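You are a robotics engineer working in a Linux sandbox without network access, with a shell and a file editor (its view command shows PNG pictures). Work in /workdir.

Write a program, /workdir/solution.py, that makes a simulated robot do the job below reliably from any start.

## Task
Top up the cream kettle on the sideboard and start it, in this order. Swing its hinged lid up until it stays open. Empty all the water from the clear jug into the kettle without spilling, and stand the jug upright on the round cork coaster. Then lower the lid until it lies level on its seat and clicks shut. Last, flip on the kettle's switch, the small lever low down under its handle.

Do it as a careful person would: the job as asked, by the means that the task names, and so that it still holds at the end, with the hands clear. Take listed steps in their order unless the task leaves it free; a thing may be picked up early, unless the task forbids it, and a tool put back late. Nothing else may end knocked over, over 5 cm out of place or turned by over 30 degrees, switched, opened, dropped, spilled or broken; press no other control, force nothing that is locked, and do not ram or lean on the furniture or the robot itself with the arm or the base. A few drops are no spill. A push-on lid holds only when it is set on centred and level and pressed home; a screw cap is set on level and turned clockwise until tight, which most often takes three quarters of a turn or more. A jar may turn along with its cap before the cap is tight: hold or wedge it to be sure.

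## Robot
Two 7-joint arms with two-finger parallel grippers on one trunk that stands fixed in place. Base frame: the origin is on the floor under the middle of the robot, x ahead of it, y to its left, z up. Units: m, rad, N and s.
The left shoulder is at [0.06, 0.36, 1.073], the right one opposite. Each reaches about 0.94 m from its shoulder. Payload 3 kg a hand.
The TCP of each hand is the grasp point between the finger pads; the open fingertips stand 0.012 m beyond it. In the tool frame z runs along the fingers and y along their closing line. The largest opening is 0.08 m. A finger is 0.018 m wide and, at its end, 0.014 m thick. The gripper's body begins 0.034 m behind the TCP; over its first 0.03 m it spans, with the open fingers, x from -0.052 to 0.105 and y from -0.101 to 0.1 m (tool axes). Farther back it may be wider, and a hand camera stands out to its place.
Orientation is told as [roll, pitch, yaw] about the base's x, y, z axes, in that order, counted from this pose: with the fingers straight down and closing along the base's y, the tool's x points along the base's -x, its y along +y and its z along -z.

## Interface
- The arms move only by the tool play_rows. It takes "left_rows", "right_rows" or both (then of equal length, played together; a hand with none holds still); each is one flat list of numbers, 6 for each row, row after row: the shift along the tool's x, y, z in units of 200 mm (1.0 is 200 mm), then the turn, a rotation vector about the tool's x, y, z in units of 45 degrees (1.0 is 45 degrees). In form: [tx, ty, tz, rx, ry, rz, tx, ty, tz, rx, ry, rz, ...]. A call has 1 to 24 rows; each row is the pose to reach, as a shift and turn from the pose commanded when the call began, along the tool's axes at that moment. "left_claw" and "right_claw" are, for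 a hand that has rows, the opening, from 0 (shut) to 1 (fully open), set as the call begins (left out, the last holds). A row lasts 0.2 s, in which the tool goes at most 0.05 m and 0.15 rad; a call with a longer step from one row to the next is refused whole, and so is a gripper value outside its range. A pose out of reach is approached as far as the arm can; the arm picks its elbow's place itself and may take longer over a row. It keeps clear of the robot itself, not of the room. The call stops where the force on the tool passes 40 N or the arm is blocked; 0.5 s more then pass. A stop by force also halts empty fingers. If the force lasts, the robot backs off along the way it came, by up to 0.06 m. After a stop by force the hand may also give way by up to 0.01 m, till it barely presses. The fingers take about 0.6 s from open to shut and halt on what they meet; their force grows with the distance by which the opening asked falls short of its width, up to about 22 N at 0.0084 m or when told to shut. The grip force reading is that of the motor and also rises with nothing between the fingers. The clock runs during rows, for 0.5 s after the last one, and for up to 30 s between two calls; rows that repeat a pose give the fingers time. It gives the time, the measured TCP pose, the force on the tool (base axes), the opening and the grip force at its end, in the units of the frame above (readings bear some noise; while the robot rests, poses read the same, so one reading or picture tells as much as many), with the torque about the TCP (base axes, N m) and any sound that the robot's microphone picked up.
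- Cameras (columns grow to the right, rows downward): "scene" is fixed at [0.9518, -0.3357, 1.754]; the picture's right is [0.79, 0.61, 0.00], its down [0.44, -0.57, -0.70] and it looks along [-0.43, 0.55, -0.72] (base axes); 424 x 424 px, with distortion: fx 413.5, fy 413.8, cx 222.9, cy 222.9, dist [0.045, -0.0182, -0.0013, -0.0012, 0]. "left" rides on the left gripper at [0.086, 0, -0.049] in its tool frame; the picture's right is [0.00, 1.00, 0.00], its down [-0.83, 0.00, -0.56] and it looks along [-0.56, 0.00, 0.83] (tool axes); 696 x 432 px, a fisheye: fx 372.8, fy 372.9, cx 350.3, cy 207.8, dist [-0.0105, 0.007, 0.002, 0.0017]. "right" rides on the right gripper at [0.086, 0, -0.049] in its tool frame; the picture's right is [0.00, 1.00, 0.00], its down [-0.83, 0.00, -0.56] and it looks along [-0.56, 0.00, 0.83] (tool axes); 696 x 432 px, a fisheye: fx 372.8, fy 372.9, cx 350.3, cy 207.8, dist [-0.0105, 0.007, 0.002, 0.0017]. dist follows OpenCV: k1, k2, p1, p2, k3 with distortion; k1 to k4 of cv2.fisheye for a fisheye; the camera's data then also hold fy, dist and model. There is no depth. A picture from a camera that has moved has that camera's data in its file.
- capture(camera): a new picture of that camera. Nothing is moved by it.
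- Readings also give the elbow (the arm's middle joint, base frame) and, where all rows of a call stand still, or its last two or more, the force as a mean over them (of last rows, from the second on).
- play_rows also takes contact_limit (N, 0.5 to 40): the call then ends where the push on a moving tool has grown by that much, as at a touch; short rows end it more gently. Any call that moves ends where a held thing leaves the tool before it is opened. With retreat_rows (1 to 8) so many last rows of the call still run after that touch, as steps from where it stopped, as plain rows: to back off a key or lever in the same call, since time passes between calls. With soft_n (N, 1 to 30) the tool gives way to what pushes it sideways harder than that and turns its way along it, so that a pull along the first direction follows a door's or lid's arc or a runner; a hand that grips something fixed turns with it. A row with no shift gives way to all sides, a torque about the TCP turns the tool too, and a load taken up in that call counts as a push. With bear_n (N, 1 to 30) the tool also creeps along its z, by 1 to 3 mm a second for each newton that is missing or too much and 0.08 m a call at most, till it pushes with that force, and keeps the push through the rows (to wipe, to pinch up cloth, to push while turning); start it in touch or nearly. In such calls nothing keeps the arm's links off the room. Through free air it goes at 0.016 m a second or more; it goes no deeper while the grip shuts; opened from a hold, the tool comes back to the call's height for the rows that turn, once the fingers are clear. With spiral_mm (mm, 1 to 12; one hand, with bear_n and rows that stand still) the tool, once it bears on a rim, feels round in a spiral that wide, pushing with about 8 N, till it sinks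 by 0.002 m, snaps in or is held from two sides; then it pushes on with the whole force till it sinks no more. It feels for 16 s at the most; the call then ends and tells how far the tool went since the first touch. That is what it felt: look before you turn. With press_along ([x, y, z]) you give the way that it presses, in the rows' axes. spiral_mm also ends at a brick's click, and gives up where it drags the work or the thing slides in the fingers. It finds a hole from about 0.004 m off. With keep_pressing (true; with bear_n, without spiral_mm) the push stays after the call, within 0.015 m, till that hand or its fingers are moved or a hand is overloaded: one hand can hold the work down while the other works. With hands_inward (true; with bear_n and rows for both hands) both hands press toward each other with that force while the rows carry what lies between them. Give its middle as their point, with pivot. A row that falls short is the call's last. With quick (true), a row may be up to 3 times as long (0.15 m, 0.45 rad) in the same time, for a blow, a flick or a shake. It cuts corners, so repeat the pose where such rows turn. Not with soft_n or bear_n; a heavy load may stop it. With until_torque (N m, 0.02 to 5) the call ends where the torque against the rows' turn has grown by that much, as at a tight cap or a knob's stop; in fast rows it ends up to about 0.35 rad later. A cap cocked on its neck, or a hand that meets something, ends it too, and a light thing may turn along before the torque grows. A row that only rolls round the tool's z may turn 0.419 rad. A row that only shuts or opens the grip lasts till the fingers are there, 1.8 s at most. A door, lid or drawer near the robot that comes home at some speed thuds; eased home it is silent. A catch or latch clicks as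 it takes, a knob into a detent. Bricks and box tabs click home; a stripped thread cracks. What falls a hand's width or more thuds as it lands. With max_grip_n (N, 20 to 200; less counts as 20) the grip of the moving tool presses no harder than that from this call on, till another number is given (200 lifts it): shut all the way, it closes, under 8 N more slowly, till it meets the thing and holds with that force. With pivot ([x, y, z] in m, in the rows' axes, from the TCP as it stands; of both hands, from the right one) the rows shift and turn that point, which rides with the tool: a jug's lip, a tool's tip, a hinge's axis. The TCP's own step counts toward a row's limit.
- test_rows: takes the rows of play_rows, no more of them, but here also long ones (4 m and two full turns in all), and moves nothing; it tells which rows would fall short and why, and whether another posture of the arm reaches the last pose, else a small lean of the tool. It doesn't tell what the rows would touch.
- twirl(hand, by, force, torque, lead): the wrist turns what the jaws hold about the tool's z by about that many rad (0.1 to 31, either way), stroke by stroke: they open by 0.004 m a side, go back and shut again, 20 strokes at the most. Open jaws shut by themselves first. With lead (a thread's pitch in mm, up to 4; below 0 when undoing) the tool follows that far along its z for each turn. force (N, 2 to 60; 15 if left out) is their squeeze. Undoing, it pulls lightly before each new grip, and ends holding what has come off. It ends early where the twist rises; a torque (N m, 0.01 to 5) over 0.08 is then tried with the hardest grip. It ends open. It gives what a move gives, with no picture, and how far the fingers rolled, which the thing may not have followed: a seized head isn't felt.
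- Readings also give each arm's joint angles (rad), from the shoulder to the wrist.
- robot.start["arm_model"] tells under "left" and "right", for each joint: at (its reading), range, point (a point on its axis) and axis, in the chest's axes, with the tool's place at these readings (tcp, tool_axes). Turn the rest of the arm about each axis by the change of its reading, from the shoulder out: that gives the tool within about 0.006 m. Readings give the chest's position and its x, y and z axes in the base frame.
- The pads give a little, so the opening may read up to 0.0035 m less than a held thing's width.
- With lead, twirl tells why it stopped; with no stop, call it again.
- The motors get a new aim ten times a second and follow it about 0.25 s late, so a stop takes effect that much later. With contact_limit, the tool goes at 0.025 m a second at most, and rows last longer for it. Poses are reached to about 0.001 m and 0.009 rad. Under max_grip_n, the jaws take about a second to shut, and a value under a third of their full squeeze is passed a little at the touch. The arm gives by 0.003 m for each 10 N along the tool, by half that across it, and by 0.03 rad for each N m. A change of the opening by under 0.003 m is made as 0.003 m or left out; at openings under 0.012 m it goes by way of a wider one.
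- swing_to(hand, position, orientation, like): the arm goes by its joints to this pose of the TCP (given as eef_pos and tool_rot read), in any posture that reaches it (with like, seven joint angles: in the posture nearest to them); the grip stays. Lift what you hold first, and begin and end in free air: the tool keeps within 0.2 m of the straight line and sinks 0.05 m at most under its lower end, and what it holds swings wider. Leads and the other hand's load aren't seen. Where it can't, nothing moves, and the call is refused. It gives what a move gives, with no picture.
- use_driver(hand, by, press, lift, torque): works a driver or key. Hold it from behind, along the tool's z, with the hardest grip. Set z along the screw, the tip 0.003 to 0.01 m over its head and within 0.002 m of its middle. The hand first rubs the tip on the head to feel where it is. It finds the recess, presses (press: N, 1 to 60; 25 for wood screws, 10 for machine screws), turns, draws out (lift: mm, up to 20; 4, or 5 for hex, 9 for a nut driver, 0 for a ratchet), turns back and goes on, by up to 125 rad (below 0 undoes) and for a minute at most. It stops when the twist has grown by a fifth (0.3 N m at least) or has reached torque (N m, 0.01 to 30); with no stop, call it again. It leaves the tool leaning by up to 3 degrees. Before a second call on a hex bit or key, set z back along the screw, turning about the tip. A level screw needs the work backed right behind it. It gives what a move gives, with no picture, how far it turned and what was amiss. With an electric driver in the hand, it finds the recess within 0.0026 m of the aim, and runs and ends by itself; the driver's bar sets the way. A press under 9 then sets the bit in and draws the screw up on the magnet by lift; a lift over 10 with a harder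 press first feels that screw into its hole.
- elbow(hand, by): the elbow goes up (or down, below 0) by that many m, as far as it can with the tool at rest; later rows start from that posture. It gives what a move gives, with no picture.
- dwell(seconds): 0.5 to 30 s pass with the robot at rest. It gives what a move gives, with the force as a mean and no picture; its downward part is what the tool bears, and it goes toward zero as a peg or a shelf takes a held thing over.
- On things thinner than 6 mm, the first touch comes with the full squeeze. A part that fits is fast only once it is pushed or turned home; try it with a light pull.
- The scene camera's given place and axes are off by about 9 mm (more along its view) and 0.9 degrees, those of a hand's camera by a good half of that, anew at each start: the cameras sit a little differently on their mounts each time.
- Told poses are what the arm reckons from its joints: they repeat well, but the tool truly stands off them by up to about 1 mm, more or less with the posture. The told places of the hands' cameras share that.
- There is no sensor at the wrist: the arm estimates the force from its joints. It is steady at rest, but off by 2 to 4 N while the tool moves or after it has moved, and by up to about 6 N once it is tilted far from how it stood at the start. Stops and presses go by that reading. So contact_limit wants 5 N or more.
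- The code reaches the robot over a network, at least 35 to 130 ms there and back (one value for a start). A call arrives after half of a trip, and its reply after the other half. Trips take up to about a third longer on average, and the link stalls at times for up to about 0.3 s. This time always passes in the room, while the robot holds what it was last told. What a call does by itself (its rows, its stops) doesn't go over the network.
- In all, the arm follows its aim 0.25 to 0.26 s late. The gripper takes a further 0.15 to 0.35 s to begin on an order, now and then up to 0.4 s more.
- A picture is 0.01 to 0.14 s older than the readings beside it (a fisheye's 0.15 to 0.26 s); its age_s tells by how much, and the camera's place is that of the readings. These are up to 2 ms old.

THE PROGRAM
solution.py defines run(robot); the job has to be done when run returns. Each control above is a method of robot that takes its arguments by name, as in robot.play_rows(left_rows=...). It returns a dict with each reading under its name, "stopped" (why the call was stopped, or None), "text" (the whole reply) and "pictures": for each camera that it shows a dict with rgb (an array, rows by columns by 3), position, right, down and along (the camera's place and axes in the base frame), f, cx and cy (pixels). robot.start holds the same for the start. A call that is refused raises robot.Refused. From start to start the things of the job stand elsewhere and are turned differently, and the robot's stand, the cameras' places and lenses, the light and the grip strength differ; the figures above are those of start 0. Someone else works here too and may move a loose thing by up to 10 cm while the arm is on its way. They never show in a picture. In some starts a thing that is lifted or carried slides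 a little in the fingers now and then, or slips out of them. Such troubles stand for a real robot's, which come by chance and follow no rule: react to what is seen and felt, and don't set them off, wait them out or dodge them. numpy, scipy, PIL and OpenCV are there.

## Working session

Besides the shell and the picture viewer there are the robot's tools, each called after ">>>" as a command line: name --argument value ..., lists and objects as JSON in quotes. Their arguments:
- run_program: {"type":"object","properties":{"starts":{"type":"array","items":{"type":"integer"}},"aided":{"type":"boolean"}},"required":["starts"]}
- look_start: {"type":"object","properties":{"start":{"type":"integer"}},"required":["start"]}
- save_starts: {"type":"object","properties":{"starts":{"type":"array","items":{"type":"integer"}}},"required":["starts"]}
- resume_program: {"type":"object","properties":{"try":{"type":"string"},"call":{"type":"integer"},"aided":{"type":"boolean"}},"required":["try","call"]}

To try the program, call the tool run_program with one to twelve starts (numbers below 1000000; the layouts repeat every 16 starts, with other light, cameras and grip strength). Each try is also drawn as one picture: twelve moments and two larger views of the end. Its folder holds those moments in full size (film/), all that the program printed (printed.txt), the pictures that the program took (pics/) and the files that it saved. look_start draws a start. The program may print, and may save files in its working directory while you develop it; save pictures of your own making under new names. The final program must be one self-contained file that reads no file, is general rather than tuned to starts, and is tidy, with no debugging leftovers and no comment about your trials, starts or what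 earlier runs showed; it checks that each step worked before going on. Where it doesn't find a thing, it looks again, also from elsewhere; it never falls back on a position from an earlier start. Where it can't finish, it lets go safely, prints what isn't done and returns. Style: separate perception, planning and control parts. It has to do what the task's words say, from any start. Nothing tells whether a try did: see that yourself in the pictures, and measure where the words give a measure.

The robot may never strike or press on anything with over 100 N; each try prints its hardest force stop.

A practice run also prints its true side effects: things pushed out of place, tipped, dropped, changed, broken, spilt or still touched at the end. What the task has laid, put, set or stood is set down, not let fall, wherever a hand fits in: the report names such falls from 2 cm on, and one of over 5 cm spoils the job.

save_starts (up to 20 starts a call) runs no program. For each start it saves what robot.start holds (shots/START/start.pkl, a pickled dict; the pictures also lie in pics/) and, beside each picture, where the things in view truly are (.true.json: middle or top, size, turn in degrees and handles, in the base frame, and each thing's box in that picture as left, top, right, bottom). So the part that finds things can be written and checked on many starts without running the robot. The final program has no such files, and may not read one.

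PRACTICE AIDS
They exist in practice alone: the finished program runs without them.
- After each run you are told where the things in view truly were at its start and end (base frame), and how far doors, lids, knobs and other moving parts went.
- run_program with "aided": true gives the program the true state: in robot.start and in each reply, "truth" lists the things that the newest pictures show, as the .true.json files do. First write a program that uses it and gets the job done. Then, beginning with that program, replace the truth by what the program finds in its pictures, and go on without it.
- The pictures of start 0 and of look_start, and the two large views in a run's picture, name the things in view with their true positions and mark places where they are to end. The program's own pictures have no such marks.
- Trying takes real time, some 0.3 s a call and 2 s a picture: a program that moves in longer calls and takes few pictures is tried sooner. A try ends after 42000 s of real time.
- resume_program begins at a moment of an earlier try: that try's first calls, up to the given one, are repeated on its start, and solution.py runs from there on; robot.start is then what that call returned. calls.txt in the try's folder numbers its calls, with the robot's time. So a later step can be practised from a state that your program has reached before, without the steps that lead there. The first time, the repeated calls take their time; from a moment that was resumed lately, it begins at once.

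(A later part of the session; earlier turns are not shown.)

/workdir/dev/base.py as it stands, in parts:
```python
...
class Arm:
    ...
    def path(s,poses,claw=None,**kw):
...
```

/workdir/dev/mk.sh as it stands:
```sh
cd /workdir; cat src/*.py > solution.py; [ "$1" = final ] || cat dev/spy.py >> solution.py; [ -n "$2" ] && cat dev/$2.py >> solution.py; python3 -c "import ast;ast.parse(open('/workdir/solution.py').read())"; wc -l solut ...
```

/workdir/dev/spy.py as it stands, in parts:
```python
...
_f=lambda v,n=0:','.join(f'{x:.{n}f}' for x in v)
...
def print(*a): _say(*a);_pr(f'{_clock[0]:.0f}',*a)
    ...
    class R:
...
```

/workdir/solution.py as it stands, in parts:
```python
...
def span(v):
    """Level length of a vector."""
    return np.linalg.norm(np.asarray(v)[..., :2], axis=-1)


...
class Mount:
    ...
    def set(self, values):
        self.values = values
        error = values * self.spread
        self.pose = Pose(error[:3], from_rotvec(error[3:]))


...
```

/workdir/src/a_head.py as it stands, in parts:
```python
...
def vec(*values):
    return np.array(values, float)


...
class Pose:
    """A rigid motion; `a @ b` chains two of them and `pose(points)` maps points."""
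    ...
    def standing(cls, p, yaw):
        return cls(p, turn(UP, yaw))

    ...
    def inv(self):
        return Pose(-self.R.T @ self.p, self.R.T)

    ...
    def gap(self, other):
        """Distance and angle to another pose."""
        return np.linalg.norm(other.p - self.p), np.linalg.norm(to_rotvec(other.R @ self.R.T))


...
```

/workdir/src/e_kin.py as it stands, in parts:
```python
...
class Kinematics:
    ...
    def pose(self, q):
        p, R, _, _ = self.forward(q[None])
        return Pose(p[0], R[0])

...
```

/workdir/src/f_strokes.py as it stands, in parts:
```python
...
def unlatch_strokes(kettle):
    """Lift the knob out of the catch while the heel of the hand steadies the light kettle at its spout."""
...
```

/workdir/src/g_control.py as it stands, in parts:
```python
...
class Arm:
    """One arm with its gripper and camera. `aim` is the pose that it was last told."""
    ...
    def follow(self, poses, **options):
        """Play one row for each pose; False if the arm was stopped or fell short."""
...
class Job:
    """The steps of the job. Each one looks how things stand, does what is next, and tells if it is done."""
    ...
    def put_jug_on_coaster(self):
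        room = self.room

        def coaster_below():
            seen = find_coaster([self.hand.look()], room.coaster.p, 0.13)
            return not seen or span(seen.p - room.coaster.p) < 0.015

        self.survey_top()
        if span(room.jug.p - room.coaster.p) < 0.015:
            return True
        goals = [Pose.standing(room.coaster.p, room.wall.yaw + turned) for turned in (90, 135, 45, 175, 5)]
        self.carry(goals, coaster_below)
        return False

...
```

```bash
cd /workdir && cat runs/032_start39/log.txt | head -30; sed -n 1,90p runs/032_start39/calls.txt | cut -c1-170; ls runs/032_start39 runs/032_start39/pics | head -60
```

```text
28 calib 0.8240,0.1793,0.8200 134.3 0.98,0.93,0.97,0.99 -0.8,0.6,-1.2,1.2,1.0,0.1
28 calib 0.8241,0.1793,0.8199 134.9 0.98,0.93,0.98,0.98 -0.6,0.6,-1.2,1.2,0.8,-0.8
30 calib 0.8241,0.1793,0.8199 134.9 0.96 0.2,-0.7,0.2,0.1,-0.2,0.6
35 jug 231,95,0/-152 0.94,0.40
35 coaster 455,75,6/-135 1.00,0.43
38 lid -0.0 1.0 
44 >> carry_strokes 1.3,-0.6,-1.0,2.2,-0.6,1.1,-2.8
46 cjug 231,96,1/-152 0.84
51 grip 0.0052 L -0.3
75 down 12.4 22:11 18:11 15:12 11:12 8:12 4:7 1:2
90 jug 258,-59,1/10 0.96,0.34
90 coaster 455,76,6/-135 1.00,0.26
98 >> unlatch_strokes 0.5,0.2,-0.5,1.8,1.3,0.7,1.6
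103 grip 0.0227 L -0.2
106    ! stopped:stopped in row 11 (left hand): the force on the tool passed its limit at 40 N (the readings are from after the load 1.6 w 0.0227 z 0.245
112 watch 1,-1,0/-0 0.97
112 lid 3.0 0.99 
117 >> raise_strokes 0.6,0.2,-0.4,1.8,-1.9,0.3,-1.1
122 grip 0.0229 L 2.7
135 lid 81.5 0.69 
136 lid 81.5 0.69 
140 >> pour_strokes 0.1,-0.6,0.1,2.7,-1.9,0.9,-0.8
144 cjug 258,-57,2/10 1.00
149 grip 0.0158 L 3.3
159 held tilt 44 yaw -7 lip 40,-25,298 grip 100,8,121 0.87 w 0.0148 L 16.5
164 held tilt 57 yaw -8 lip 28,-5,275 grip 100,10,122 0.98 w 0.0146 L 16.4
168 held tilt 66 yaw -8 lip 26,-2,260 grip 101,9,123 1.00 w 0.0146 L 16.2
174 held tilt 73 yaw -7 lip 24,-4,253 grip 101,8,122 0.99 w 0.0146 L 15.8
180 held tilt 80 yaw -7 lip 25,-2,249 grip 101,4,121 0.96 w 0.0146 L 15.6
186 held tilt 87 yaw -7 lip 26,-4,245 grip 101,4,122 0.87 w 0.0146 L 15.3
1 0.1 s capture
2 3.0 s swing_to
3 5.4 s swing_to
4 6.5 s dwell
5 6.5 s capture
6 10.4 s swing_to
7 13.6 s swing_to
8 16.8 s swing_to
9 17.8 s dwell
10 17.9 s capture
11 20.9 s swing_to
12 22.0 s dwell
13 22.0 s capture
14 26.8 s swing_to
15 27.8 s dwell
16 27.9 s capture
17 29.6 s dwell
18 29.6 s capture
19 31.5 s swing_to
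20 32.5 s dwell
21 32.6 s capture
22 33.9 s swing_to
23 34.9 s dwell
24 35.0 s capture
25 38.4 s dwell
26 38.4 s capture
27 44.1 s swing_to
28 45.3 s play_rows
29 46.3 s dwell
30 46.4 s capture
31 47.8 s play_rows
32 50.2 s play_rows
33 51.3 s play_rows
34 53.5 s play_rows
35 59.2 s play_rows
36 64.6 s play_rows
37 65.7 s dwell
38 66.6 s play_rows
39 67.6 s play_rows
40 68.5 s play_rows
41 69.5 s play_rows
42 70.4 s play_rows
43 71.4 s play_rows
44 72.3 s play_rows
45 73.3 s play_rows
46 74.2 s play_rows
47 75.2 s play_rows
48 77.4 s play_rows
49 80.3 s play_rows
50 82.2 s play_rows
51 86.4 s swing_to
52 87.4 s dwell
53 87.5 s capture
54 89.1 s swing_to
55 90.1 s dwell
56 90.2 s capture
57 97.9 s swing_to
58 99.4 s play_rows
59 100.5 s dwell
60 100.5 s capture
61 102.1 s play_rows
62 103.3 s play_rows
63 105.8 s play_rows
64 107.0 s play_rows
65 109.2 s play_rows
66 110.5 s play_rows
67 111.5 s dwell
68 111.6 s capture
69 117.2 s swing_to
70 118.6 s play_rows
71 119.6 s dwell
72 119.7 s capture
73 121.3 s play_rows
74 122.4 s play_rows
75 127.8 s play_rows
76 128.9 s play_rows
77 131.5 s play_rows
78 134.0 s play_rows
79 135.0 s dwell
80 135.1 s capture
81 136.2 s dwell
82 136.3 s capture
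83 140.2 s swing_to
84 142.7 s play_rows
85 143.8 s dwell
86 143.8 s capture
87 145.9 s play_rows
88 148.2 s play_rows
89 149.4 s play_rows
90 152.0 s play_rows
runs/032_start39:
calls.txt
film
film.png
log.txt
pics
printed.txt
solution.py

runs/032_start39/pics:
000_left.json
000_left.png
000_right.json
000_right.png
000_scene.json
000_scene.png
001_scene.json
001_scene.png
006_left.json
006_left.png
013_left.json
013_left.png
017_left.json
017_left.png
021_left.json
021_left.png
023_right.json
023_right.png
026_left.json
026_left.png
030_left.json
030_left.png
032_right.json
032_right.png
037_left.json
037_left.png
066_left.json
066_left.png
069_left.json
069_left.png
074_right.json
074_right.png
084_right.json
084_right.png
089_right.json
089_right.png
099_right.json
099_right.png
101_right.json
101_right.png
106_left.json
106_left.png
115_right.json
115_right.png
119_right.json
119_right.png
122_right.json
122_right.png
126_right.json
126_right.png
```

```bash
cd /workdir && cat > dev/pry.py <<'EOF'

def run(robot):
    j=Job(robot);h=j.hand;_J[0]=j
    K=Pose.standing(vec(0.8241,0.1793,0.8199),134.9);j.room.kettle=K
    s=next(unlatch_strokes(K))
    print('off',K.inv(h.pose.p)-K.inv(s.entry[0].p))
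    h.opening=0.0
    rd=Arm.read
    def read(self,r):
        rd(self,r);self.F=np.array(r['left_wrist_force']);self.T=np.array(r['left_wrist_torque'])
    Arm.read=read
    for i,p in enumerate(s.work):
        ok=h.follow([p])
        t=robot.capture(camera='right')
        T={x['name']:x for x in t.get('truth',[])}
        print(i+1,ok,'F',_f(K.R.T@h.F,1),'T',_f(K.R.T@h.T,2),'err',_f(K.R.T@(h.pose.p-p.p)*1e3,1),round(np.degrees(h.pose.gap(p)[1]),2),'w',h.width,T.get('kettle lid',{}).get('now'),[ (k,v['centre']) for k,v in T.items() if k=='kettle' or k=='cream kettle'])
EOF
sh dev/mk.sh dev pry
```

```text
1512 solution.py
```

>>> resume_program --try "032_start39" --call 62 --aided true

```text
start 39: the program crashed; ended at 103 s after 0 calls; force stops 0; side effects: kettle lid is still touched; picture: runs/033_start39/film.png
truly, at the start (base frame, m): kettle lid middle [0.827, 0.175, 1.035], turned to -0.0 degrees (shut 0.0, open 82.0); water jug middle [0.616, 0.268, 0.925], turned -17.0 degrees; kettle middle [0.846, 0.155, 0.934], turned -45.0 degrees; coaster middle [0.449, 0.446, 0.823], turned 94.0 degrees; kettle switch middle [0.795, 0.07, 0.858], turned to 0.0 degrees (shut 0.0, open 14.0)
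truly, at the end (base frame, m): kettle lid middle [0.827, 0.176, 1.035], turned to 0.0 degrees (shut 0.0, open 82.0); water jug middle [0.664, 0.417, 0.925], turned 144.0 degrees; kettle middle [0.846, 0.155, 0.934], turned -45.0 degrees; coaster middle [0.449, 0.446, 0.823], turned 94.0 degrees; kettle switch middle [0.794, 0.07, 0.858], turned to 0.0 degrees (shut 0.0, open 14.0); kettle base middle [0.824, 0.177, 0.831], turned -45.0 degrees; kettle base plug middle [1.084, 0.257, 1.02], turned -45.0 degrees; kettle base cord middle [1.023, 0.246, 0.863]
truly, parts that move: kettle lid turns from 0 (shut) to 82 (open) degrees: -0 at the start, -0 to -0 on the way, 0 at the end; kettle switch turns from 0 (shut) to 14 (open) degrees: 0 at the start, 0 to 0 on the way, 0 at the end; top sideboard drawer slides from 0 (shut) to 318 (open) mm: 0 at the start, 0 to 0 on the way, 0 at the end
Traceback (most recent call last):
  File "solution.py", line 1499, in run
    j=Job(robot);h=j.hand;_J[0]=j
  File "solution.py", line 1129, in __init__
    self.hand, self.watcher = Arm(robot, "left", self.room), Arm(robot, "right", self.room)
                              ~~~^^^^^^^^^^^^^^^^^^^^^^^^^^
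  File "solution.py", line 1017, in __init__
    self.camera = self.pose.inv @ camera_pose(start["pictures"][side])
                                              ~~~~~~~~~~~~~~~~~^^^^^^
KeyError: 'left'
```

```bash
cd /workdir && sed -i "s|    j=Job(robot);h=j.hand|    robot.start['pictures']={c:robot.capture(camera=c)['pictures'][c] for c in ('left','right')}\n    j=Job(robot);h=j.hand|" dev/pry.py && sh dev/mk.sh dev pry
```

```text
1513 solution.py
```

>>> resume_program --try "032_start39" --call 62 --aided true

```text
start 39: the program ran to its end; ended at 115 s after 30 calls; force stops 0; side effects: kettle is still touched; kettle lid is still touched; picture: runs/034_start39/film.png
truly, at the start (base frame, m): kettle lid middle [0.827, 0.175, 1.035], turned to -0.0 degrees (shut 0.0, open 82.0); water jug middle [0.616, 0.268, 0.925], turned -17.0 degrees; kettle middle [0.846, 0.155, 0.934], turned -45.0 degrees; coaster middle [0.449, 0.446, 0.823], turned 94.0 degrees; kettle switch middle [0.795, 0.07, 0.858], turned to 0.0 degrees (shut 0.0, open 14.0)
truly, at the end (base frame, m): kettle lid middle [0.828, 0.177, 1.04], turned to 5.4 degrees (shut 0.0, open 82.0); water jug middle [0.664, 0.417, 0.925], turned 144.0 degrees; kettle middle [0.847, 0.157, 0.934], turned -45.0 degrees; coaster middle [0.449, 0.446, 0.823], turned 94.0 degrees; kettle switch middle [0.795, 0.072, 0.858], turned to 0.0 degrees (shut 0.0, open 14.0); kettle base middle [0.824, 0.177, 0.831], turned -45.0 degrees; kettle base plug middle [1.084, 0.257, 1.02], turned -45.0 degrees; kettle base cord middle [1.023, 0.246, 0.863]
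truly, parts that move: kettle lid turns from 0 (shut) to 82 (open) degrees: -0 at the start, -0 to 5.4 on the way, 5.4 at the end; kettle switch turns from 0 (shut) to 14 (open) degrees: 0 at the start, 0 to 0 on the way, 0 at the end
103 off [-8.70087435e-05  1.22589847e-03  6.79491924e-05]
104 1 True F 4.5,1.9,-0.9 T -0.01,-0.16,-0.54 err -0.4,0.9,0.2 0.41 w 0.0227 -0.0 [('kettle', [0.846, 0.155, 0.934])]
105 2 True F 3.7,0.7,-1.6 T -0.06,0.02,-0.50 err -0.1,0.8,0.1 0.15 w 0.0227 0.0 [('kettle', [0.846, 0.156, 0.934])]
106 3 True F 2.9,-0.6,1.3 T 0.02,-0.78,-0.22 err 0.1,-0.6,0.2 1.04 w 0.0227 0.0 [('kettle', [0.847, 0.157, 0.934])]
106 4 True F 1.1,0.1,0.7 T -0.27,-0.57,-0.27 err 0.3,-0.8,-0.4 1.62 w 0.0227 0.1 [('kettle', [0.847, 0.157, 0.934])]
107 5 True F 0.9,-2.2,-1.5 T -0.35,-0.67,-0.27 err 0.5,-1.2,-0.7 2.02 w 0.0227 0.2 [('kettle', [0.848, 0.157, 0.934])]
108 6 True F 2.1,-2.0,-2.4 T -0.44,-0.58,-0.25 err 0.6,-1.2,-1.2 2.59 w 0.0227 0.2 [('kettle', [0.848, 0.157, 0.934])]
109 7 True F 2.3,-3.1,-0.8 T -0.10,-0.44,-0.50 err 0.1,-1.1,-0.1 1.68 w 0.0229 3.2 [('kettle', [0.848, 0.157, 0.934])]
110 8 True F 2.6,-4.0,3.8 T 0.04,-0.78,-0.42 err -0.1,-1.0,1.2 0.55 w 0.0227 2.9 [('kettle', [0.848, 0.157, 0.934])]
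111 9 True F 2.6,-4.0,2.5 T -0.12,-0.42,-0.29 err -0.0,-1.0,1.0 0.85 w 0.0227 3.2 [('kettle', [0.847, 0.157, 0.934])]
111 10 True F 4.1,-4.7,2.6 T 0.23,-0.50,-0.62 err 0.1,-1.0,0.9 0.93 w 0.0227 3.6 [('kettle', [0.847, 0.157, 0.934])]
112 11 True F 5.7,-3.7,3.2 T 0.30,-0.50,-0.66 err 0.3,-0.9,0.8 1.12 w 0.0227 4.0 [('kettle', [0.847, 0.157, 0.934])]
113 12 True F 5.3,-2.5,4.6 T 0.09,-0.62,-0.25 err 0.3,-0.8,1.0 1.15 w 0.0227 4.5 [('kettle', [0.847, 0.157, 0.934])]
114 13 True F 6.7,-2.1,3.3 T 0.09,-0.38,-0.55 err 0.4,-0.8,1.0 1.22 w 0.0227 4.9 [('kettle', [0.847, 0.157, 0.934])]
115 14 True F -0.1,-4.7,3.8 T -0.16,-0.38,-0.44 err 0.1,-0.9,1.1 1.23 w 0.0227 5.4 [('kettle', [0.847, 0.157, 0.934])]
```

```bash
cd /workdir && ls runs | tail -4 && wc -l solution.py src/*.py && cat runs/034_start39/printed.txt | tail -16; for d in runs/032_*; do echo $(basename $d) $(grep -m3 ' lid ' $d/log.txt | awk '{print $3}') $(grep -m2 ' watch ' $d/log.txt | cut -d' ' -f1,3); done
```

```text
032_start49
032_start50
033_start39
034_start39
  1513 solution.py
   138 src/a_head.py
   165 src/b_things.py
   151 src/c_sight.py
   171 src/d_find.py
   190 src/e_kin.py
   177 src/f_strokes.py
   451 src/g_control.py
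  2956 total
103 off [-8.70087435e-05  1.22589847e-03  6.79491924e-05]
104 1 True F 4.5,1.9,-0.9 T -0.01,-0.16,-0.54 err -0.4,0.9,0.2 0.41 w 0.0227 -0.0 [('kettle', [0.846, 0.155, 0.934])]
105 2 True F 3.7,0.7,-1.6 T -0.06,0.02,-0.50 err -0.1,0.8,0.1 0.15 w 0.0227 0.0 [('kettle', [0.846, 0.156, 0.934])]
106 3 True F 2.9,-0.6,1.3 T 0.02,-0.78,-0.22 err 0.1,-0.6,0.2 1.04 w 0.0227 0.0 [('kettle', [0.847, 0.157, 0.934])]
106 4 True F 1.1,0.1,0.7 T -0.27,-0.57,-0.27 err 0.3,-0.8,-0.4 1.62 w 0.0227 0.1 [('kettle', [0.847, 0.157, 0.934])]
107 5 True F 0.9,-2.2,-1.5 T -0.35,-0.67,-0.27 err 0.5,-1.2,-0.7 2.02 w 0.0227 0.2 [('kettle', [0.848, 0.157, 0.934])]
108 6 True F 2.1,-2.0,-2.4 T -0.44,-0.58,-0.25 err 0.6,-1.2,-1.2 2.59 w 0.0227 0.2 [('kettle', [0.848, 0.157, 0.934])]
109 7 True F 2.3,-3.1,-0.8 T -0.10,-0.44,-0.50 err 0.1,-1.1,-0.1 1.68 w 0.0229 3.2 [('kettle', [0.848, 0.157, 0.934])]
110 8 True F 2.6,-4.0,3.8 T 0.04,-0.78,-0.42 err -0.1,-1.0,1.2 0.55 w 0.0227 2.9 [('kettle', [0.848, 0.157, 0.934])]
111 9 True F 2.6,-4.0,2.5 T -0.12,-0.42,-0.29 err -0.0,-1.0,1.0 0.85 w 0.0227 3.2 [('kettle', [0.847, 0.157, 0.934])]
111 10 True F 4.1,-4.7,2.6 T 0.23,-0.50,-0.62 err 0.1,-1.0,0.9 0.93 w 0.0227 3.6 [('kettle', [0.847, 0.157, 0.934])]
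112 11 True F 5.7,-3.7,3.2 T 0.30,-0.50,-0.66 err 0.3,-0.9,0.8 1.12 w 0.0227 4.0 [('kettle', [0.847, 0.157, 0.934])]
113 12 True F 5.3,-2.5,4.6 T 0.09,-0.62,-0.25 err 0.3,-0.8,1.0 1.15 w 0.0227 4.5 [('kettle', [0.847, 0.157, 0.934])]
114 13 True F 6.7,-2.1,3.3 T 0.09,-0.38,-0.55 err 0.4,-0.8,1.0 1.22 w 0.0227 4.9 [('kettle', [0.847, 0.157, 0.934])]
115 14 True F -0.1,-4.7,3.8 T -0.16,-0.38,-0.44 err 0.1,-0.9,1.1 1.23 w 0.0227 5.4 [('kettle', [0.847, 0.157, 0.934])]
032_start36 -0.2 2.8 81.5 136 -1,-1,0/1
032_start37 -0.0 2.8 81.5
032_start38 -0.0 3.0 81.5 107 -0,1,0/0
032_start39 -0.0 3.0 81.5 112 1,-1,0/-0
032_start40 -0.0 3.0 81.5 368 1,-1,0/0
032_start41 -0.0 3.2 82.0 129 -1,-1,0/1
032_start42 -0.0 2.8 82.0
032_start43 -0.2 2.8 81.5
032_start44 -0.0 3.2 81.5 139 -2,2,0/1
032_start48 -0.0 3.2 82.0
032_start49 -0.0 3.2 74.5
032_start50 -0.0 3.0 81.5 132 -1,-0,0/1
```

```bash
cd /workdir && cat > dev/pry.py <<'EOF'

def run(robot):
    robot.start['pictures']={c:robot.capture(camera=c)['pictures'][c] for c in ('left','right')}
    j=Job(robot);h=j.hand;_J[0]=j
    K=h.pose@next(unlatch_strokes(Pose())).entry[0].inv;j.room.kettle=K
    s=next(unlatch_strokes(K))
    h.opening=0.0
    rd=Arm.read
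    def read(self,r):
        rd(self,r);self.F=np.array(r['left_wrist_force']);self.T=np.array(r['left_wrist_torque']);self.text=r['text']
    Arm.read=read
    for part in (s.work,):
        ok=h.follow(part);p=part[-1]
        if not ok: print(h.text[:900])
        t=robot.capture(camera='right')
        T={x['name']:x for x in t.get('truth',[])}
        print(ok,'F',_f(K.R.T@h.F,1),'T',_f(K.R.T@h.T,2),'err',_f(K.R.T@(h.pose.p-p.p)*1e3,1),round(np.degrees(h.pose.gap(p)[1]),2),'w',h.width,T.get('kettle lid',{}).get('now'),[ (k,v['centre']) for k,v in T.items() if k=='kettle' or k=='cream kettle'])
EOF
sh dev/mk.sh dev pry
```

```text
1513 solution.py
```

>>> resume_program --try "032_start39" --call 62 --aided true

```text
start 39: the program ran to its end; ended at 107 s after 4 calls; force stops 0; side effects: kettle is still touched; kettle lid is still touched; picture: runs/035_start39/film.png
truly, at the start (base frame, m): kettle lid middle [0.827, 0.175, 1.035], turned to -0.0 degrees (shut 0.0, open 82.0); water jug middle [0.616, 0.268, 0.925], turned -17.0 degrees; kettle middle [0.846, 0.155, 0.934], turned -45.0 degrees; coaster middle [0.449, 0.446, 0.823], turned 94.0 degrees; kettle switch middle [0.795, 0.07, 0.858], turned to 0.0 degrees (shut 0.0, open 14.0)
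truly, at the end (base frame, m): kettle lid middle [0.828, 0.176, 1.04], turned to 5.4 degrees (shut 0.0, open 82.0); water jug middle [0.664, 0.417, 0.925], turned 144.0 degrees; kettle middle [0.847, 0.156, 0.934], turned -45.0 degrees; coaster middle [0.449, 0.446, 0.823], turned 94.0 degrees; kettle switch middle [0.795, 0.071, 0.858], turned to 0.0 degrees (shut 0.0, open 14.0); kettle base middle [0.824, 0.177, 0.831], turned -45.0 degrees; kettle base plug middle [1.084, 0.257, 1.02], turned -45.0 degrees; kettle base cord middle [1.023, 0.246, 0.863]
truly, parts that move: kettle lid turns from 0 (shut) to 82 (open) degrees: -0 at the start, -0 to 5.4 on the way, 5.4 at the end; kettle switch turns from 0 (shut) to 14 (open) degrees: 0 at the start, 0 to 0 on the way, 0 at the end
107 True F -1.0,-4.1,2.1 T 0.05,-0.63,-0.76 err -0.0,-1.1,1.0 1.33 w 0.0227 5.4 [('kettle', [0.847, 0.156, 0.934])]
```

```bash
cd /workdir && python3 - <<'EOF'
p='src/g_control.py';s=open(p).read()
a="        if span(room.jug.p - room.coaster.p) < 0.015:\n            return True"
print(s.count(a))
open(p,'w').write(s.replace(a,a.replace('0.015','0.012')))
EOF
sh dev/mk.sh final; awk 'length>120' solution.py; grep -n "open(\|truth\|_say\|import time" solution.py; python3 -m pyflakes solution.py 2>&1 | head; python3 - <<'EOF'
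import re,collections
s=open('/workdir/solution.py').read()
import ast
t=ast.parse(s)
names=set()
for n in ast.walk(t):
    if isinstance(n,(ast.FunctionDef,ast.ClassDef)): names.add(n.name)
    if isinstance(n,ast.Name) and isinstance(n.ctx,ast.Store): names.add(n.id)
    if isinstance(n,ast.Attribute) and isinstance(n.ctx,ast.Store): names.add(n.attr)
c=collections.Counter(re.findall(r'\w+',s))
print('unused:',[n for n in names if c[n]<2])
EOF
```

```text
1
1443 solution.py
python3.13: No module named pyflakes
unused: ['__matmul__', '__call__']
```

>>> run_program --starts '[45,46,47,51,100,213,326,439,552,665,778,891]'

```text
start 45: the program ran to its end; ended at 403 s after 242 calls; force stops 0; side effects: none; picture: runs/036_start45/film.png
truly, at the start (base frame, m): kettle lid middle [0.862, 0.14, 1.035], turned to -0.0 degrees (shut 0.0, open 82.0); water jug middle [0.642, 0.223, 0.925], turned -16.0 degrees; kettle middle [0.881, 0.12, 0.934], turned -45.0 degrees; coaster middle [0.485, 0.42, 0.823], turned 171.0 degrees; kettle switch middle [0.83, 0.035, 0.858], turned to 0.0 degrees (shut 0.0, open 14.0)
truly, at the end (base frame, m): kettle lid middle [0.865, 0.139, 1.035], turned to -0.0 degrees (shut 0.0, open 82.0); water jug middle [0.467, 0.405, 0.931], turned -141.0 degrees; kettle middle [0.884, 0.119, 0.934], turned -46.0 degrees; kettle switch middle [0.832, 0.035, 0.849], turned to 14.0 degrees (shut 0.0, open 14.0)
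truly, parts that move: kettle lid turns from 0 (shut) to 82 (open) degrees: -0 at the start, -0 to 82 on the way, -0 at the end; kettle switch turns from 0 (shut) to 14 (open) degrees: 0 at the start, 0 to 14 on the way, 14 at the end; top sideboard drawer slides from 0 (shut) to 318 (open) mm: 0 at the start, 0 to 0 on the way, 0 at the end; right sideboard door turns from 0 (shut) to 108 (open) degrees: 0 at the start, 0 to 0 on the way, 0 at the end
The kettle is topped up, shut and switched on.

start 46: the program ran to its end; ended at 395 s after 229 calls; force stops 0; side effects: none; picture: runs/036_start46/film.png
truly, at the start (base frame, m): kettle lid middle [0.862, 0.14, 1.035], turned to -0.0 degrees (shut 0.0, open 82.0); water jug middle [0.552, 0.367, 0.925], turned -175.0 degrees; kettle middle [0.881, 0.12, 0.934], turned -45.0 degrees; coaster middle [0.65, 0.547, 0.823], turned 117.0 degrees; kettle switch middle [0.83, 0.035, 0.858], turned to 0.0 degrees (shut 0.0, open 14.0)
truly, at the end (base frame, m): kettle lid middle [0.862, 0.141, 1.035], turned to -0.0 degrees (shut 0.0, open 82.0); water jug middle [0.63, 0.543, 0.931], turned -180.0 degrees; kettle middle [0.882, 0.121, 0.934], turned -45.0 degrees; kettle switch middle [0.831, 0.037, 0.849], turned to 14.0 degrees (shut 0.0, open 14.0)
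truly, parts that move: kettle lid turns from 0 (shut) to 82 (open) degrees: -0 at the start, -0 to 81.9 on the way, -0 at the end; kettle switch turns from 0 (shut) to 14 (open) degrees: 0 at the start, 0 to 14 on the way, 14 at the end; top sideboard drawer slides from 0 (shut) to 318 (open) mm: 0 at the start, 0 to 0 on the way, 0 at the end
The kettle is topped up, shut and switched on.

start 47: the program ran to its end; ended at 379 s after 233 calls; force stops 0; side effects: none; picture: runs/036_start47/film.png
truly, at the start (base frame, m): kettle lid middle [0.862, 0.211, 1.035], turned to -0.0 degrees (shut 0.0, open 82.0); water jug middle [0.709, 0.385, 0.925], turned 40.0 degrees; kettle middle [0.881, 0.191, 0.934], turned -45.0 degrees; coaster middle [0.547, 0.514, 0.823], turned -89.0 degrees; kettle switch middle [0.83, 0.105, 0.858], turned to 0.0 degrees (shut 0.0, open 14.0)
truly, at the end (base frame, m): kettle lid middle [0.862, 0.211, 1.035], turned to -0.0 degrees (shut 0.0, open 82.0); water jug middle [0.529, 0.5, 0.931], turned -133.0 degrees; kettle middle [0.882, 0.191, 0.934], turned -44.0 degrees; coaster middle [0.546, 0.514, 0.823], turned -89.0 degrees; kettle switch middle [0.833, 0.106, 0.849], turned to 14.0 degrees (shut 0.0, open 14.0)
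truly, parts that move: kettle lid turns from 0 (shut) to 82 (open) degrees: -0 at the start, -0 to 81.8 on the way, -0 at the end; kettle switch turns from 0 (shut) to 14 (open) degrees: 0 at the start, 0 to 14 on the way, 14 at the end; top sideboard drawer slides from 0 (shut) to 318 (open) mm: 0 at the start, 0 to 0 on the way, 0 at the end; right sideboard door turns from 0 (shut) to 108 (open) degrees: 0 at the start, 0 to 0 on the way, 0 at the end
The kettle is topped up, shut and switched on.

start 51: the program ran to its end; ended at 405 s after 235 calls; force stops 0; side effects: none; picture: runs/036_start51/film.png
truly, at the start (base frame, m): kettle lid middle [0.827, 0.175, 1.035], turned to -0.0 degrees (shut 0.0, open 82.0); water jug middle [0.542, 0.298, 0.925], turned -142.0 degrees; kettle middle [0.846, 0.155, 0.934], turned -45.0 degrees; coaster middle [0.512, 0.513, 0.823], turned 107.0 degrees; kettle switch middle [0.795, 0.07, 0.858], turned to 0.0 degrees (shut 0.0, open 14.0)
truly, at the end (base frame, m): kettle lid middle [0.828, 0.177, 1.035], turned to -0.0 degrees (shut 0.0, open 82.0); water jug middle [0.497, 0.499, 0.931], turned -134.0 degrees; kettle middle [0.848, 0.157, 0.934], turned -45.0 degrees; coaster middle [0.511, 0.514, 0.823], turned 107.0 degrees; kettle switch middle [0.798, 0.073, 0.849], turned to 14.0 degrees (shut 0.0, open 14.0)
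truly, parts that move: kettle lid turns from 0 (shut) to 82 (open) degrees: -0 at the start, -0 to 81.8 on the way, -0 at the end; kettle switch turns from 0 (shut) to 14 (open) degrees: 0 at the start, 0 to 14 on the way, 14 at the end; top sideboard drawer slides from 0 (shut) to 318 (open) mm: 0 at the start, 0 to 0 on the way, 0 at the end; right sideboard door turns from 0 (shut) to 108 (open) degrees: 0 at the start, 0 to 0 on the way, 0 at the end
The kettle is topped up, shut and switched on.

start 100: the program ran to its end; ended at 382 s after 232 calls; force stops 0; side effects: none; picture: runs/036_start100/film.png
truly, at the start (base frame, m): kettle lid middle [0.827, 0.175, 1.035], turned to -0.0 degrees (shut 0.0, open 82.0); water jug middle [0.702, 0.35, 0.925], turned -6.0 degrees; kettle middle [0.846, 0.155, 0.934], turned -45.0 degrees; coaster middle [0.452, 0.477, 0.823], turned -37.0 degrees; kettle switch middle [0.795, 0.07, 0.858], turned to 0.0 degrees (shut 0.0, open 14.0)
truly, at the end (base frame, m): kettle lid middle [0.828, 0.173, 1.035], turned to -0.0 degrees (shut 0.0, open 82.0); water jug middle [0.436, 0.461, 0.931], turned -138.0 degrees; kettle middle [0.847, 0.153, 0.934], turned -44.0 degrees; kettle switch middle [0.797, 0.068, 0.849], turned to 14.0 degrees (shut 0.0, open 14.0)
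truly, parts that move: kettle lid turns from 0 (shut) to 82 (open) degrees: -0 at the start, -0 to 81.8 on the way, -0 at the end; kettle switch turns from 0 (shut) to 14 (open) degrees: 0 at the start, 0 to 14 on the way, 14 at the end; top sideboard drawer slides from 0 (shut) to 318 (open) mm: 0 at the start, 0 to 0 on the way, 0 at the end; right sideboard door turns from 0 (shut) to 108 (open) degrees: 0 at the start, 0 to 0 on the way, 0 at the end
The kettle is topped up, shut and switched on.

start 213: the program ran to its end; ended at 390 s after 240 calls; force stops 0; side effects: none; picture: runs/036_start213/film.png
truly, at the start (base frame, m): kettle lid middle [0.862, 0.14, 1.035], turned to -0.0 degrees (shut 0.0, open 82.0); water jug middle [0.585, 0.302, 0.925], turned -2.0 degrees; kettle middle [0.881, 0.12, 0.934], turned -45.0 degrees; coaster middle [0.518, 0.507, 0.823], turned -159.0 degrees; kettle switch middle [0.83, 0.035, 0.858], turned to 0.0 degrees (shut 0.0, open 14.0)
truly, at the end (base frame, m): kettle lid middle [0.864, 0.137, 1.035], turned to -0.0 degrees (shut 0.0, open 82.0); water jug middle [0.502, 0.49, 0.931], turned -133.0 degrees; kettle middle [0.883, 0.117, 0.934], turned -45.0 degrees; kettle switch middle [0.832, 0.033, 0.849], turned to 14.0 degrees (shut 0.0, open 14.0)
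truly, parts that move: kettle lid turns from 0 (shut) to 82 (open) degrees: -0 at the start, -0 to 82 on the way, -0 at the end; kettle switch turns from 0 (shut) to 14 (open) degrees: 0 at the start, 0 to 14 on the way, 14 at the end; top sideboard drawer slides from 0 (shut) to 318 (open) mm: 0 at the start, 0 to 0 on the way, 0 at the end; right sideboard door turns from 0 (shut) to 108 (open) degrees: 0 at the start, 0 to 0 on the way, 0 at the end
The kettle is topped up, shut and switched on.

start 326: the program ran to its end; ended at 395 s after 230 calls; force stops 0; side effects: none; picture: runs/036_start326/film.png
truly, at the start (base frame, m): kettle lid middle [0.827, 0.175, 1.035], turned to -0.0 degrees (shut 0.0, open 82.0); water jug middle [0.631, 0.565, 0.925], turned 128.0 degrees; kettle middle [0.846, 0.155, 0.934], turned -45.0 degrees; coaster middle [0.494, 0.37, 0.823], turned 144.0 degrees; kettle switch middle [0.795, 0.07, 0.858], turned to 0.0 degrees (shut 0.0, open 14.0)
truly, at the end (base frame, m): kettle lid middle [0.826, 0.174, 1.035], turned to -0.0 degrees (shut 0.0, open 82.0); water jug middle [0.483, 0.356, 0.931], turned -127.0 degrees; kettle middle [0.846, 0.154, 0.934], turned -44.0 degrees; coaster middle [0.494, 0.37, 0.823], turned 143.0 degrees; kettle switch middle [0.796, 0.069, 0.849], turned to 14.0 degrees (shut 0.0, open 14.0)
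truly, parts that move: kettle lid turns from 0 (shut) to 82 (open) degrees: -0 at the start, -0 to 81.8 on the way, -0 at the end; kettle switch turns from 0 (shut) to 14 (open) degrees: 0 at the start, 0 to 14 on the way, 14 at the end; top sideboard drawer slides from 0 (shut) to 318 (open) mm: 0 at the start, 0 to 0 on the way, 0 at the end; right sideboard door turns from 0 (shut) to 108 (open) degrees: 0 at the start, 0 to 0 on the way, 0 at the end
The kettle is topped up, shut and switched on.

start 439: the program ran to its end; ended at 395 s after 232 calls; force stops 0; side effects: none; picture: runs/036_start439/film.png
truly, at the start (base frame, m): kettle lid middle [0.827, 0.176, 1.035], turned to -0.0 degrees (shut 0.0, open 82.0); water jug middle [0.616, 0.268, 0.925], turned -16.0 degrees; kettle middle [0.846, 0.155, 0.934], turned -45.0 degrees; coaster middle [0.449, 0.446, 0.823], turned 94.0 degrees; kettle switch middle [0.795, 0.07, 0.858], turned to 0.0 degrees (shut 0.0, open 14.0)
truly, at the end (base frame, m): kettle lid middle [0.827, 0.177, 1.035], turned to -0.0 degrees (shut 0.0, open 82.0); water jug middle [0.431, 0.433, 0.931], turned -139.0 degrees; kettle middle [0.847, 0.157, 0.934], turned -44.0 degrees; coaster middle [0.449, 0.447, 0.823], turned 94.0 degrees; kettle switch middle [0.797, 0.072, 0.849], turned to 14.0 degrees (shut 0.0, open 14.0)
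truly, parts that move: kettle lid turns from 0 (shut) to 82 (open) degrees: -0 at the start, -0 to 81.8 on the way, -0 at the end; kettle switch turns from 0 (shut) to 14 (open) degrees: 0 at the start, 0 to 14 on the way, 14 at the end; top sideboard drawer slides from 0 (shut) to 318 (open) mm: 0 at the start, 0 to 0 on the way, 0 at the end; right sideboard door turns from 0 (shut) to 108 (open) degrees: 0 at the start, 0 to 0 on the way, 0 at the end
The kettle is topped up, shut and switched on.

start 552: the program ran to its end; ended at 386 s after 234 calls; force stops 0; side effects: none; picture: runs/036_start552/film.png
truly, at the start (base frame, m): kettle lid middle [0.862, 0.211, 1.035], turned to -0.0 degrees (shut 0.0, open 82.0); water jug middle [0.636, 0.407, 0.925], turned 3.0 degrees; kettle middle [0.881, 0.191, 0.934], turned -45.0 degrees; coaster middle [0.46, 0.52, 0.823], turned -115.0 degrees; kettle switch middle [0.83, 0.105, 0.858], turned to 0.0 degrees (shut 0.0, open 14.0)
truly, at the end (base frame, m): kettle lid middle [0.862, 0.21, 1.035], turned to -0.0 degrees (shut 0.0, open 82.0); water jug middle [0.443, 0.505, 0.931], turned -139.0 degrees; kettle middle [0.881, 0.19, 0.934], turned -45.0 degrees; kettle switch middle [0.831, 0.106, 0.849], turned to 14.0 degrees (shut 0.0, open 14.0)
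truly, parts that move: kettle lid turns from 0 (shut) to 82 (open) degrees: -0 at the start, -0 to 81.8 on the way, -0 at the end; kettle switch turns from 0 (shut) to 14 (open) degrees: 0 at the start, 0 to 14 on the way, 14 at the end; top sideboard drawer slides from 0 (shut) to 318 (open) mm: 0 at the start, 0 to 0 on the way, 0 at the end; right sideboard door turns from 0 (shut) to 108 (open) degrees: 0 at the start, 0 to 0 on the way, 0 at the end
The kettle is topped up, shut and switched on.

start 665: the program ran to its end; ended at 384 s after 233 calls; force stops 0; side effects: none; picture: runs/036_start665/film.png
truly, at the start (base frame, m): kettle lid middle [0.827, 0.176, 1.035], turned to -0.0 degrees (shut 0.0, open 82.0); water jug middle [0.607, 0.317, 0.925], turned 58.0 degrees; kettle middle [0.846, 0.155, 0.934], turned -45.0 degrees; coaster middle [0.671, 0.538, 0.823], turned 71.0 degrees; kettle switch middle [0.795, 0.07, 0.858], turned to 0.0 degrees (shut 0.0, open 14.0)
truly, at the end (base frame, m): kettle lid middle [0.826, 0.173, 1.035], turned to -0.0 degrees (shut 0.0, open 82.0); water jug middle [0.65, 0.529, 0.931], turned -179.0 degrees; kettle middle [0.846, 0.153, 0.934], turned -44.0 degrees; kettle switch middle [0.797, 0.068, 0.849], turned to 14.0 degrees (shut 0.0, open 14.0)
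truly, parts that move: kettle lid turns from 0 (shut) to 82 (open) degrees: -0 at the start, -0 to 81.8 on the way, -0 at the end; kettle switch turns from 0 (shut) to 14 (open) degrees: 0 at the start, 0 to 14 on the way, 14 at the end; top sideboard drawer slides from 0 (shut) to 318 (open) mm: 0 at the start, 0 to 0 on the way, 0 at the end; right sideboard door turns from 0 (shut) to 108 (open) degrees: 0 at the start, 0 to 0 on the way, 0 at the end
The kettle is topped up, shut and switched on.

start 778: the program ran to its end; ended at 417 s after 241 calls; force stops 0; side effects: none; picture: runs/036_start778/film.png
truly, at the start (base frame, m): kettle lid middle [0.862, 0.14, 1.035], turned to -0.0 degrees (shut 0.0, open 82.0); water jug middle [0.752, 0.42, 0.925], turned -90.0 degrees; kettle middle [0.881, 0.12, 0.934], turned -45.0 degrees; coaster middle [0.525, 0.497, 0.823], turned -137.0 degrees; kettle switch middle [0.83, 0.035, 0.858], turned to 0.0 degrees (shut 0.0, open 14.0)
truly, at the end (base frame, m): kettle lid middle [0.863, 0.14, 1.035], turned to -0.0 degrees (shut 0.0, open 82.0); water jug middle [0.512, 0.484, 0.931], turned -140.0 degrees; kettle middle [0.882, 0.12, 0.934], turned -45.0 degrees; coaster middle [0.525, 0.497, 0.823], turned -137.0 degrees; kettle switch middle [0.832, 0.036, 0.849], turned to 14.0 degrees (shut 0.0, open 14.0)
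truly, parts that move: kettle lid turns from 0 (shut) to 82 (open) degrees: -0 at the start, -0 to 82 on the way, -0 at the end; kettle switch turns from 0 (shut) to 14 (open) degrees: 0 at the start, 0 to 14 on the way, 14 at the end; top sideboard drawer slides from 0 (shut) to 318 (open) mm: 0 at the start, 0 to 0 on the way, 0 at the end; right sideboard door turns from 0 (shut) to 108 (open) degrees: 0 at the start, 0 to 0 on the way, 0 at the end
The kettle is topped up, shut and switched on.

start 891: the program ran to its end; ended at 373 s after 232 calls; force stops 0; side effects: none; picture: runs/036_start891/film.png
truly, at the start (base frame, m): kettle lid middle [0.827, 0.175, 1.035], turned to -0.0 degrees (shut 0.0, open 82.0); water jug middle [0.593, 0.29, 0.925], turned -134.0 degrees; kettle middle [0.846, 0.155, 0.934], turned -45.0 degrees; coaster middle [0.53, 0.441, 0.823], turned 40.0 degrees; kettle switch middle [0.795, 0.07, 0.858], turned to 0.0 degrees (shut 0.0, open 14.0)
truly, at the end (base frame, m): kettle lid middle [0.826, 0.173, 1.035], turned to -0.0 degrees (shut 0.0, open 82.0); water jug middle [0.511, 0.425, 0.931], turned -137.0 degrees; kettle middle [0.845, 0.153, 0.934], turned -44.0 degrees; coaster middle [0.53, 0.442, 0.823], turned 40.0 degrees; kettle switch middle [0.795, 0.069, 0.849], turned to 14.0 degrees (shut 0.0, open 14.0)
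truly, parts that move: kettle lid turns from 0 (shut) to 82 (open) degrees: -0 at the start, -0 to 81.8 on the way, -0 at the end; kettle switch turns from 0 (shut) to 14 (open) degrees: 0 at the start, 0 to 14 on the way, 14 at the end; top sideboard drawer slides from 0 (shut) to 318 (open) mm: 0 at the start, 0 to 0 on the way, 0 at the end; right sideboard door turns from 0 (shut) to 108 (open) degrees: 0 at the start, 0 to 0 on the way, 0 at the end
The kettle is topped up, shut and switched on.
```

```bash
cd /workdir && python3 - <<'EOF'
import numpy as np
D={45:(.467,.405,-141,.485,.42),46:(.63,.543,-180,.65,.547),47:(.529,.5,-133,.546,.514),51:(.497,.499,-134,.511,.514),100:(.436,.461,-138,.452,.477),213:(.502,.49,-133,.518,.507),326:(.483,.356,-127,.494,.37),439:(.431,.433,-139,.449,.447),552:(.443,.505,-139,.46,.52),665:(.65,.529,-179,.671,.538),778:(.512,.484,-140,.525,.497),891:(.511,.425,-137,.53,.442)}
for k,(x,y,a,cx,cy) in D.items():
    a=np.radians(a);print(k,round(1e3*np.hypot(x-.025*np.cos(a)-cx,y-.025*np.sin(a)-cy),1),end=' mm | ')
EOF
echo; ls runs/036_start665/film runs/036_start665/pics | grep -v json | tr '\n' ' '; python3 -c "
from PIL import Image;import glob
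print(Image.open('/workdir/runs/036_start665/film.png').size,[Image.open(f).size for f in sorted(glob.glob('/workdir/runs/036_start665/film/*.*g'))][-3:])"; cmp solution.py runs/036_start665/solution.py && echo same
```

```text
45 1.6 mm | 46 6.4 mm | 47 4.3 mm | 51 4.5 mm | 100 2.7 mm | 213 1.7 mm | 326 7.2 mm | 439 2.6 mm | 552 2.3 mm | 665 9.5 mm | 778 6.9 mm | 891 0.7 mm | 
runs/036_start665/film: 00_0s.png 01_17s.png 02_37s.png 03_60s.png 04_77s.png 05_106s.png 06_131s.png 07_175s.png 08_213s.png 09_270s.png 10_318s.png 11_384s.png  runs/036_start665/pics: 000_left.png 000_right.png 000_scene.png 001_scene.png 006_left.png 012_left.png 017_left.png 021_left.png 023_right.png 027_left.png 030_left.png 033_right.png 037_left.png 064_left.png 068_left.png 073_right.png 083_right.png 088_right.png 098_right.png 100_right.png 105_left.png 114_right.png 118_right.png 121_right.png 125_right.png 128_right.png 132_right.png 135_right.png 139_right.png 143_right.png 147_right.png 185_left.png 188_left.png 193_left.png 201_left.png 218_left.png 221_left.png 223_right.png 228_right.png 235_right.png 241_right.png 249_right.png 254_right.png 256_right.png 260_right.png 269_right.png (1280, 1000) [(640, 400), (640, 400), (640, 400)]
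same
```

View /workdir/runs/036_start665/film.png

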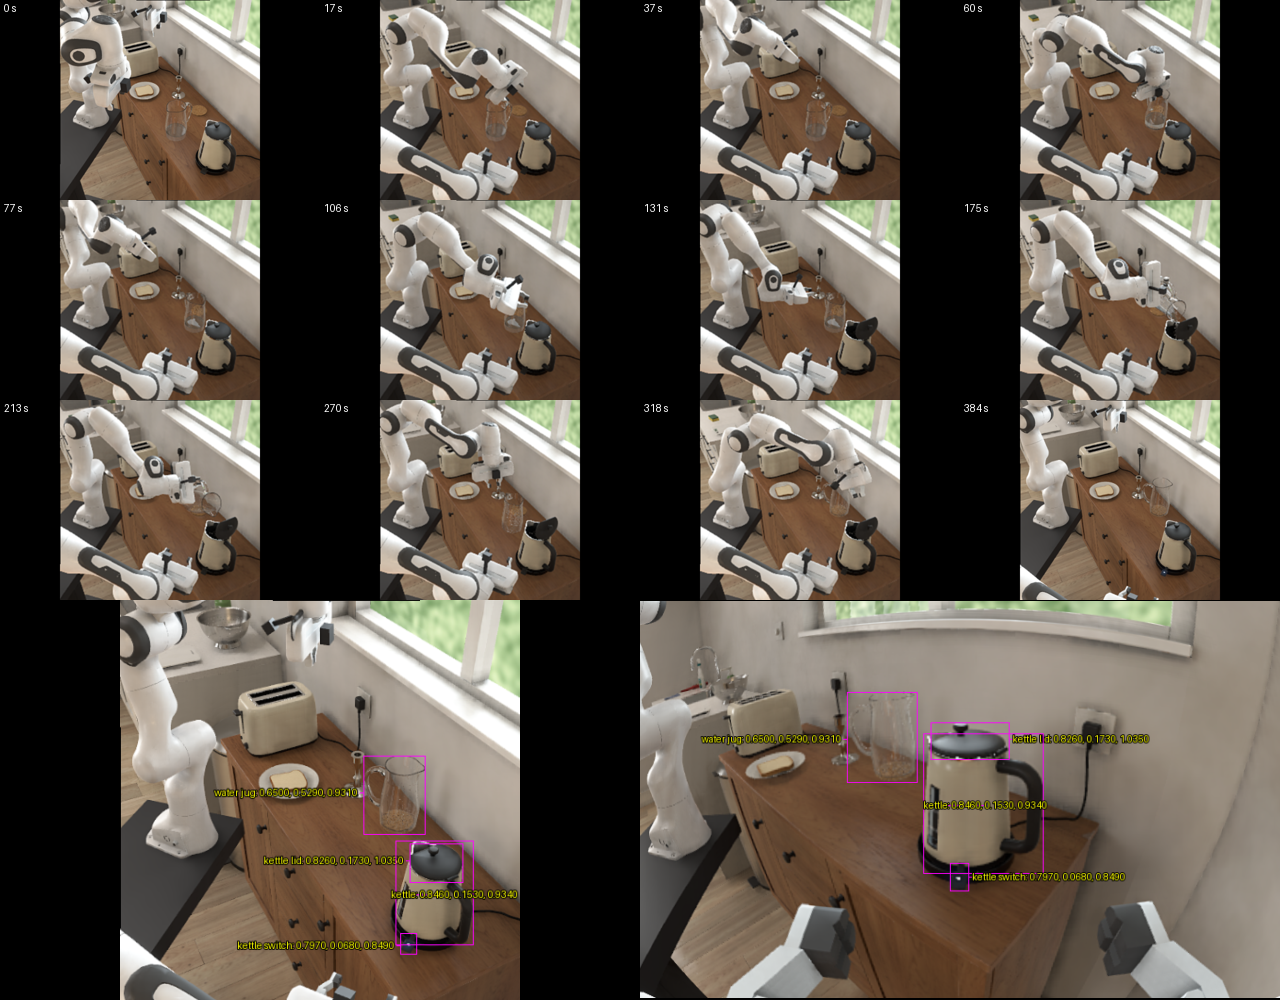

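```bash
cd /workdir && python3 - <<'EOF'
from PIL import Image,ImageDraw
import glob,os
S=[45,46,47,51,100,213,326,439,552,665,778,891]
W,H=300,270
M=Image.new('RGB',(W*6,H*4))
for i,s in enumerate(S):
    f=sorted(glob.glob(f'runs/036_start{s}/pics/*.png'))
    runs=[[]]
    for x in f:
        if 'right' in x: runs[-1].append(x)
        elif runs[-1]: runs.append([])
    r=max(runs[:-1],key=len)
    print(s,len(r),end=' | ')
    for k,x in enumerate((r[3],r[-1])):
        im=Image.open(x).convert('RGB').crop((170,40,410,256)).resize((W,H),Image.LANCZOS)
        ImageDraw.Draw(im).text((4,4),f'{s} {os.path.basename(x)}',fill=(255,0,0))
        M.paste(im,((i%3*2+k)*W,i//3*H))
M.save('/tmp/pour_ends.png')
EOF
```

```text
45 9 | 46 9 | 47 9 | 51 10 | 100 9 | 213 9 | 326 9 | 439 9 | 552 9 | 665 10 | 778 9 | 891 9 | 
```

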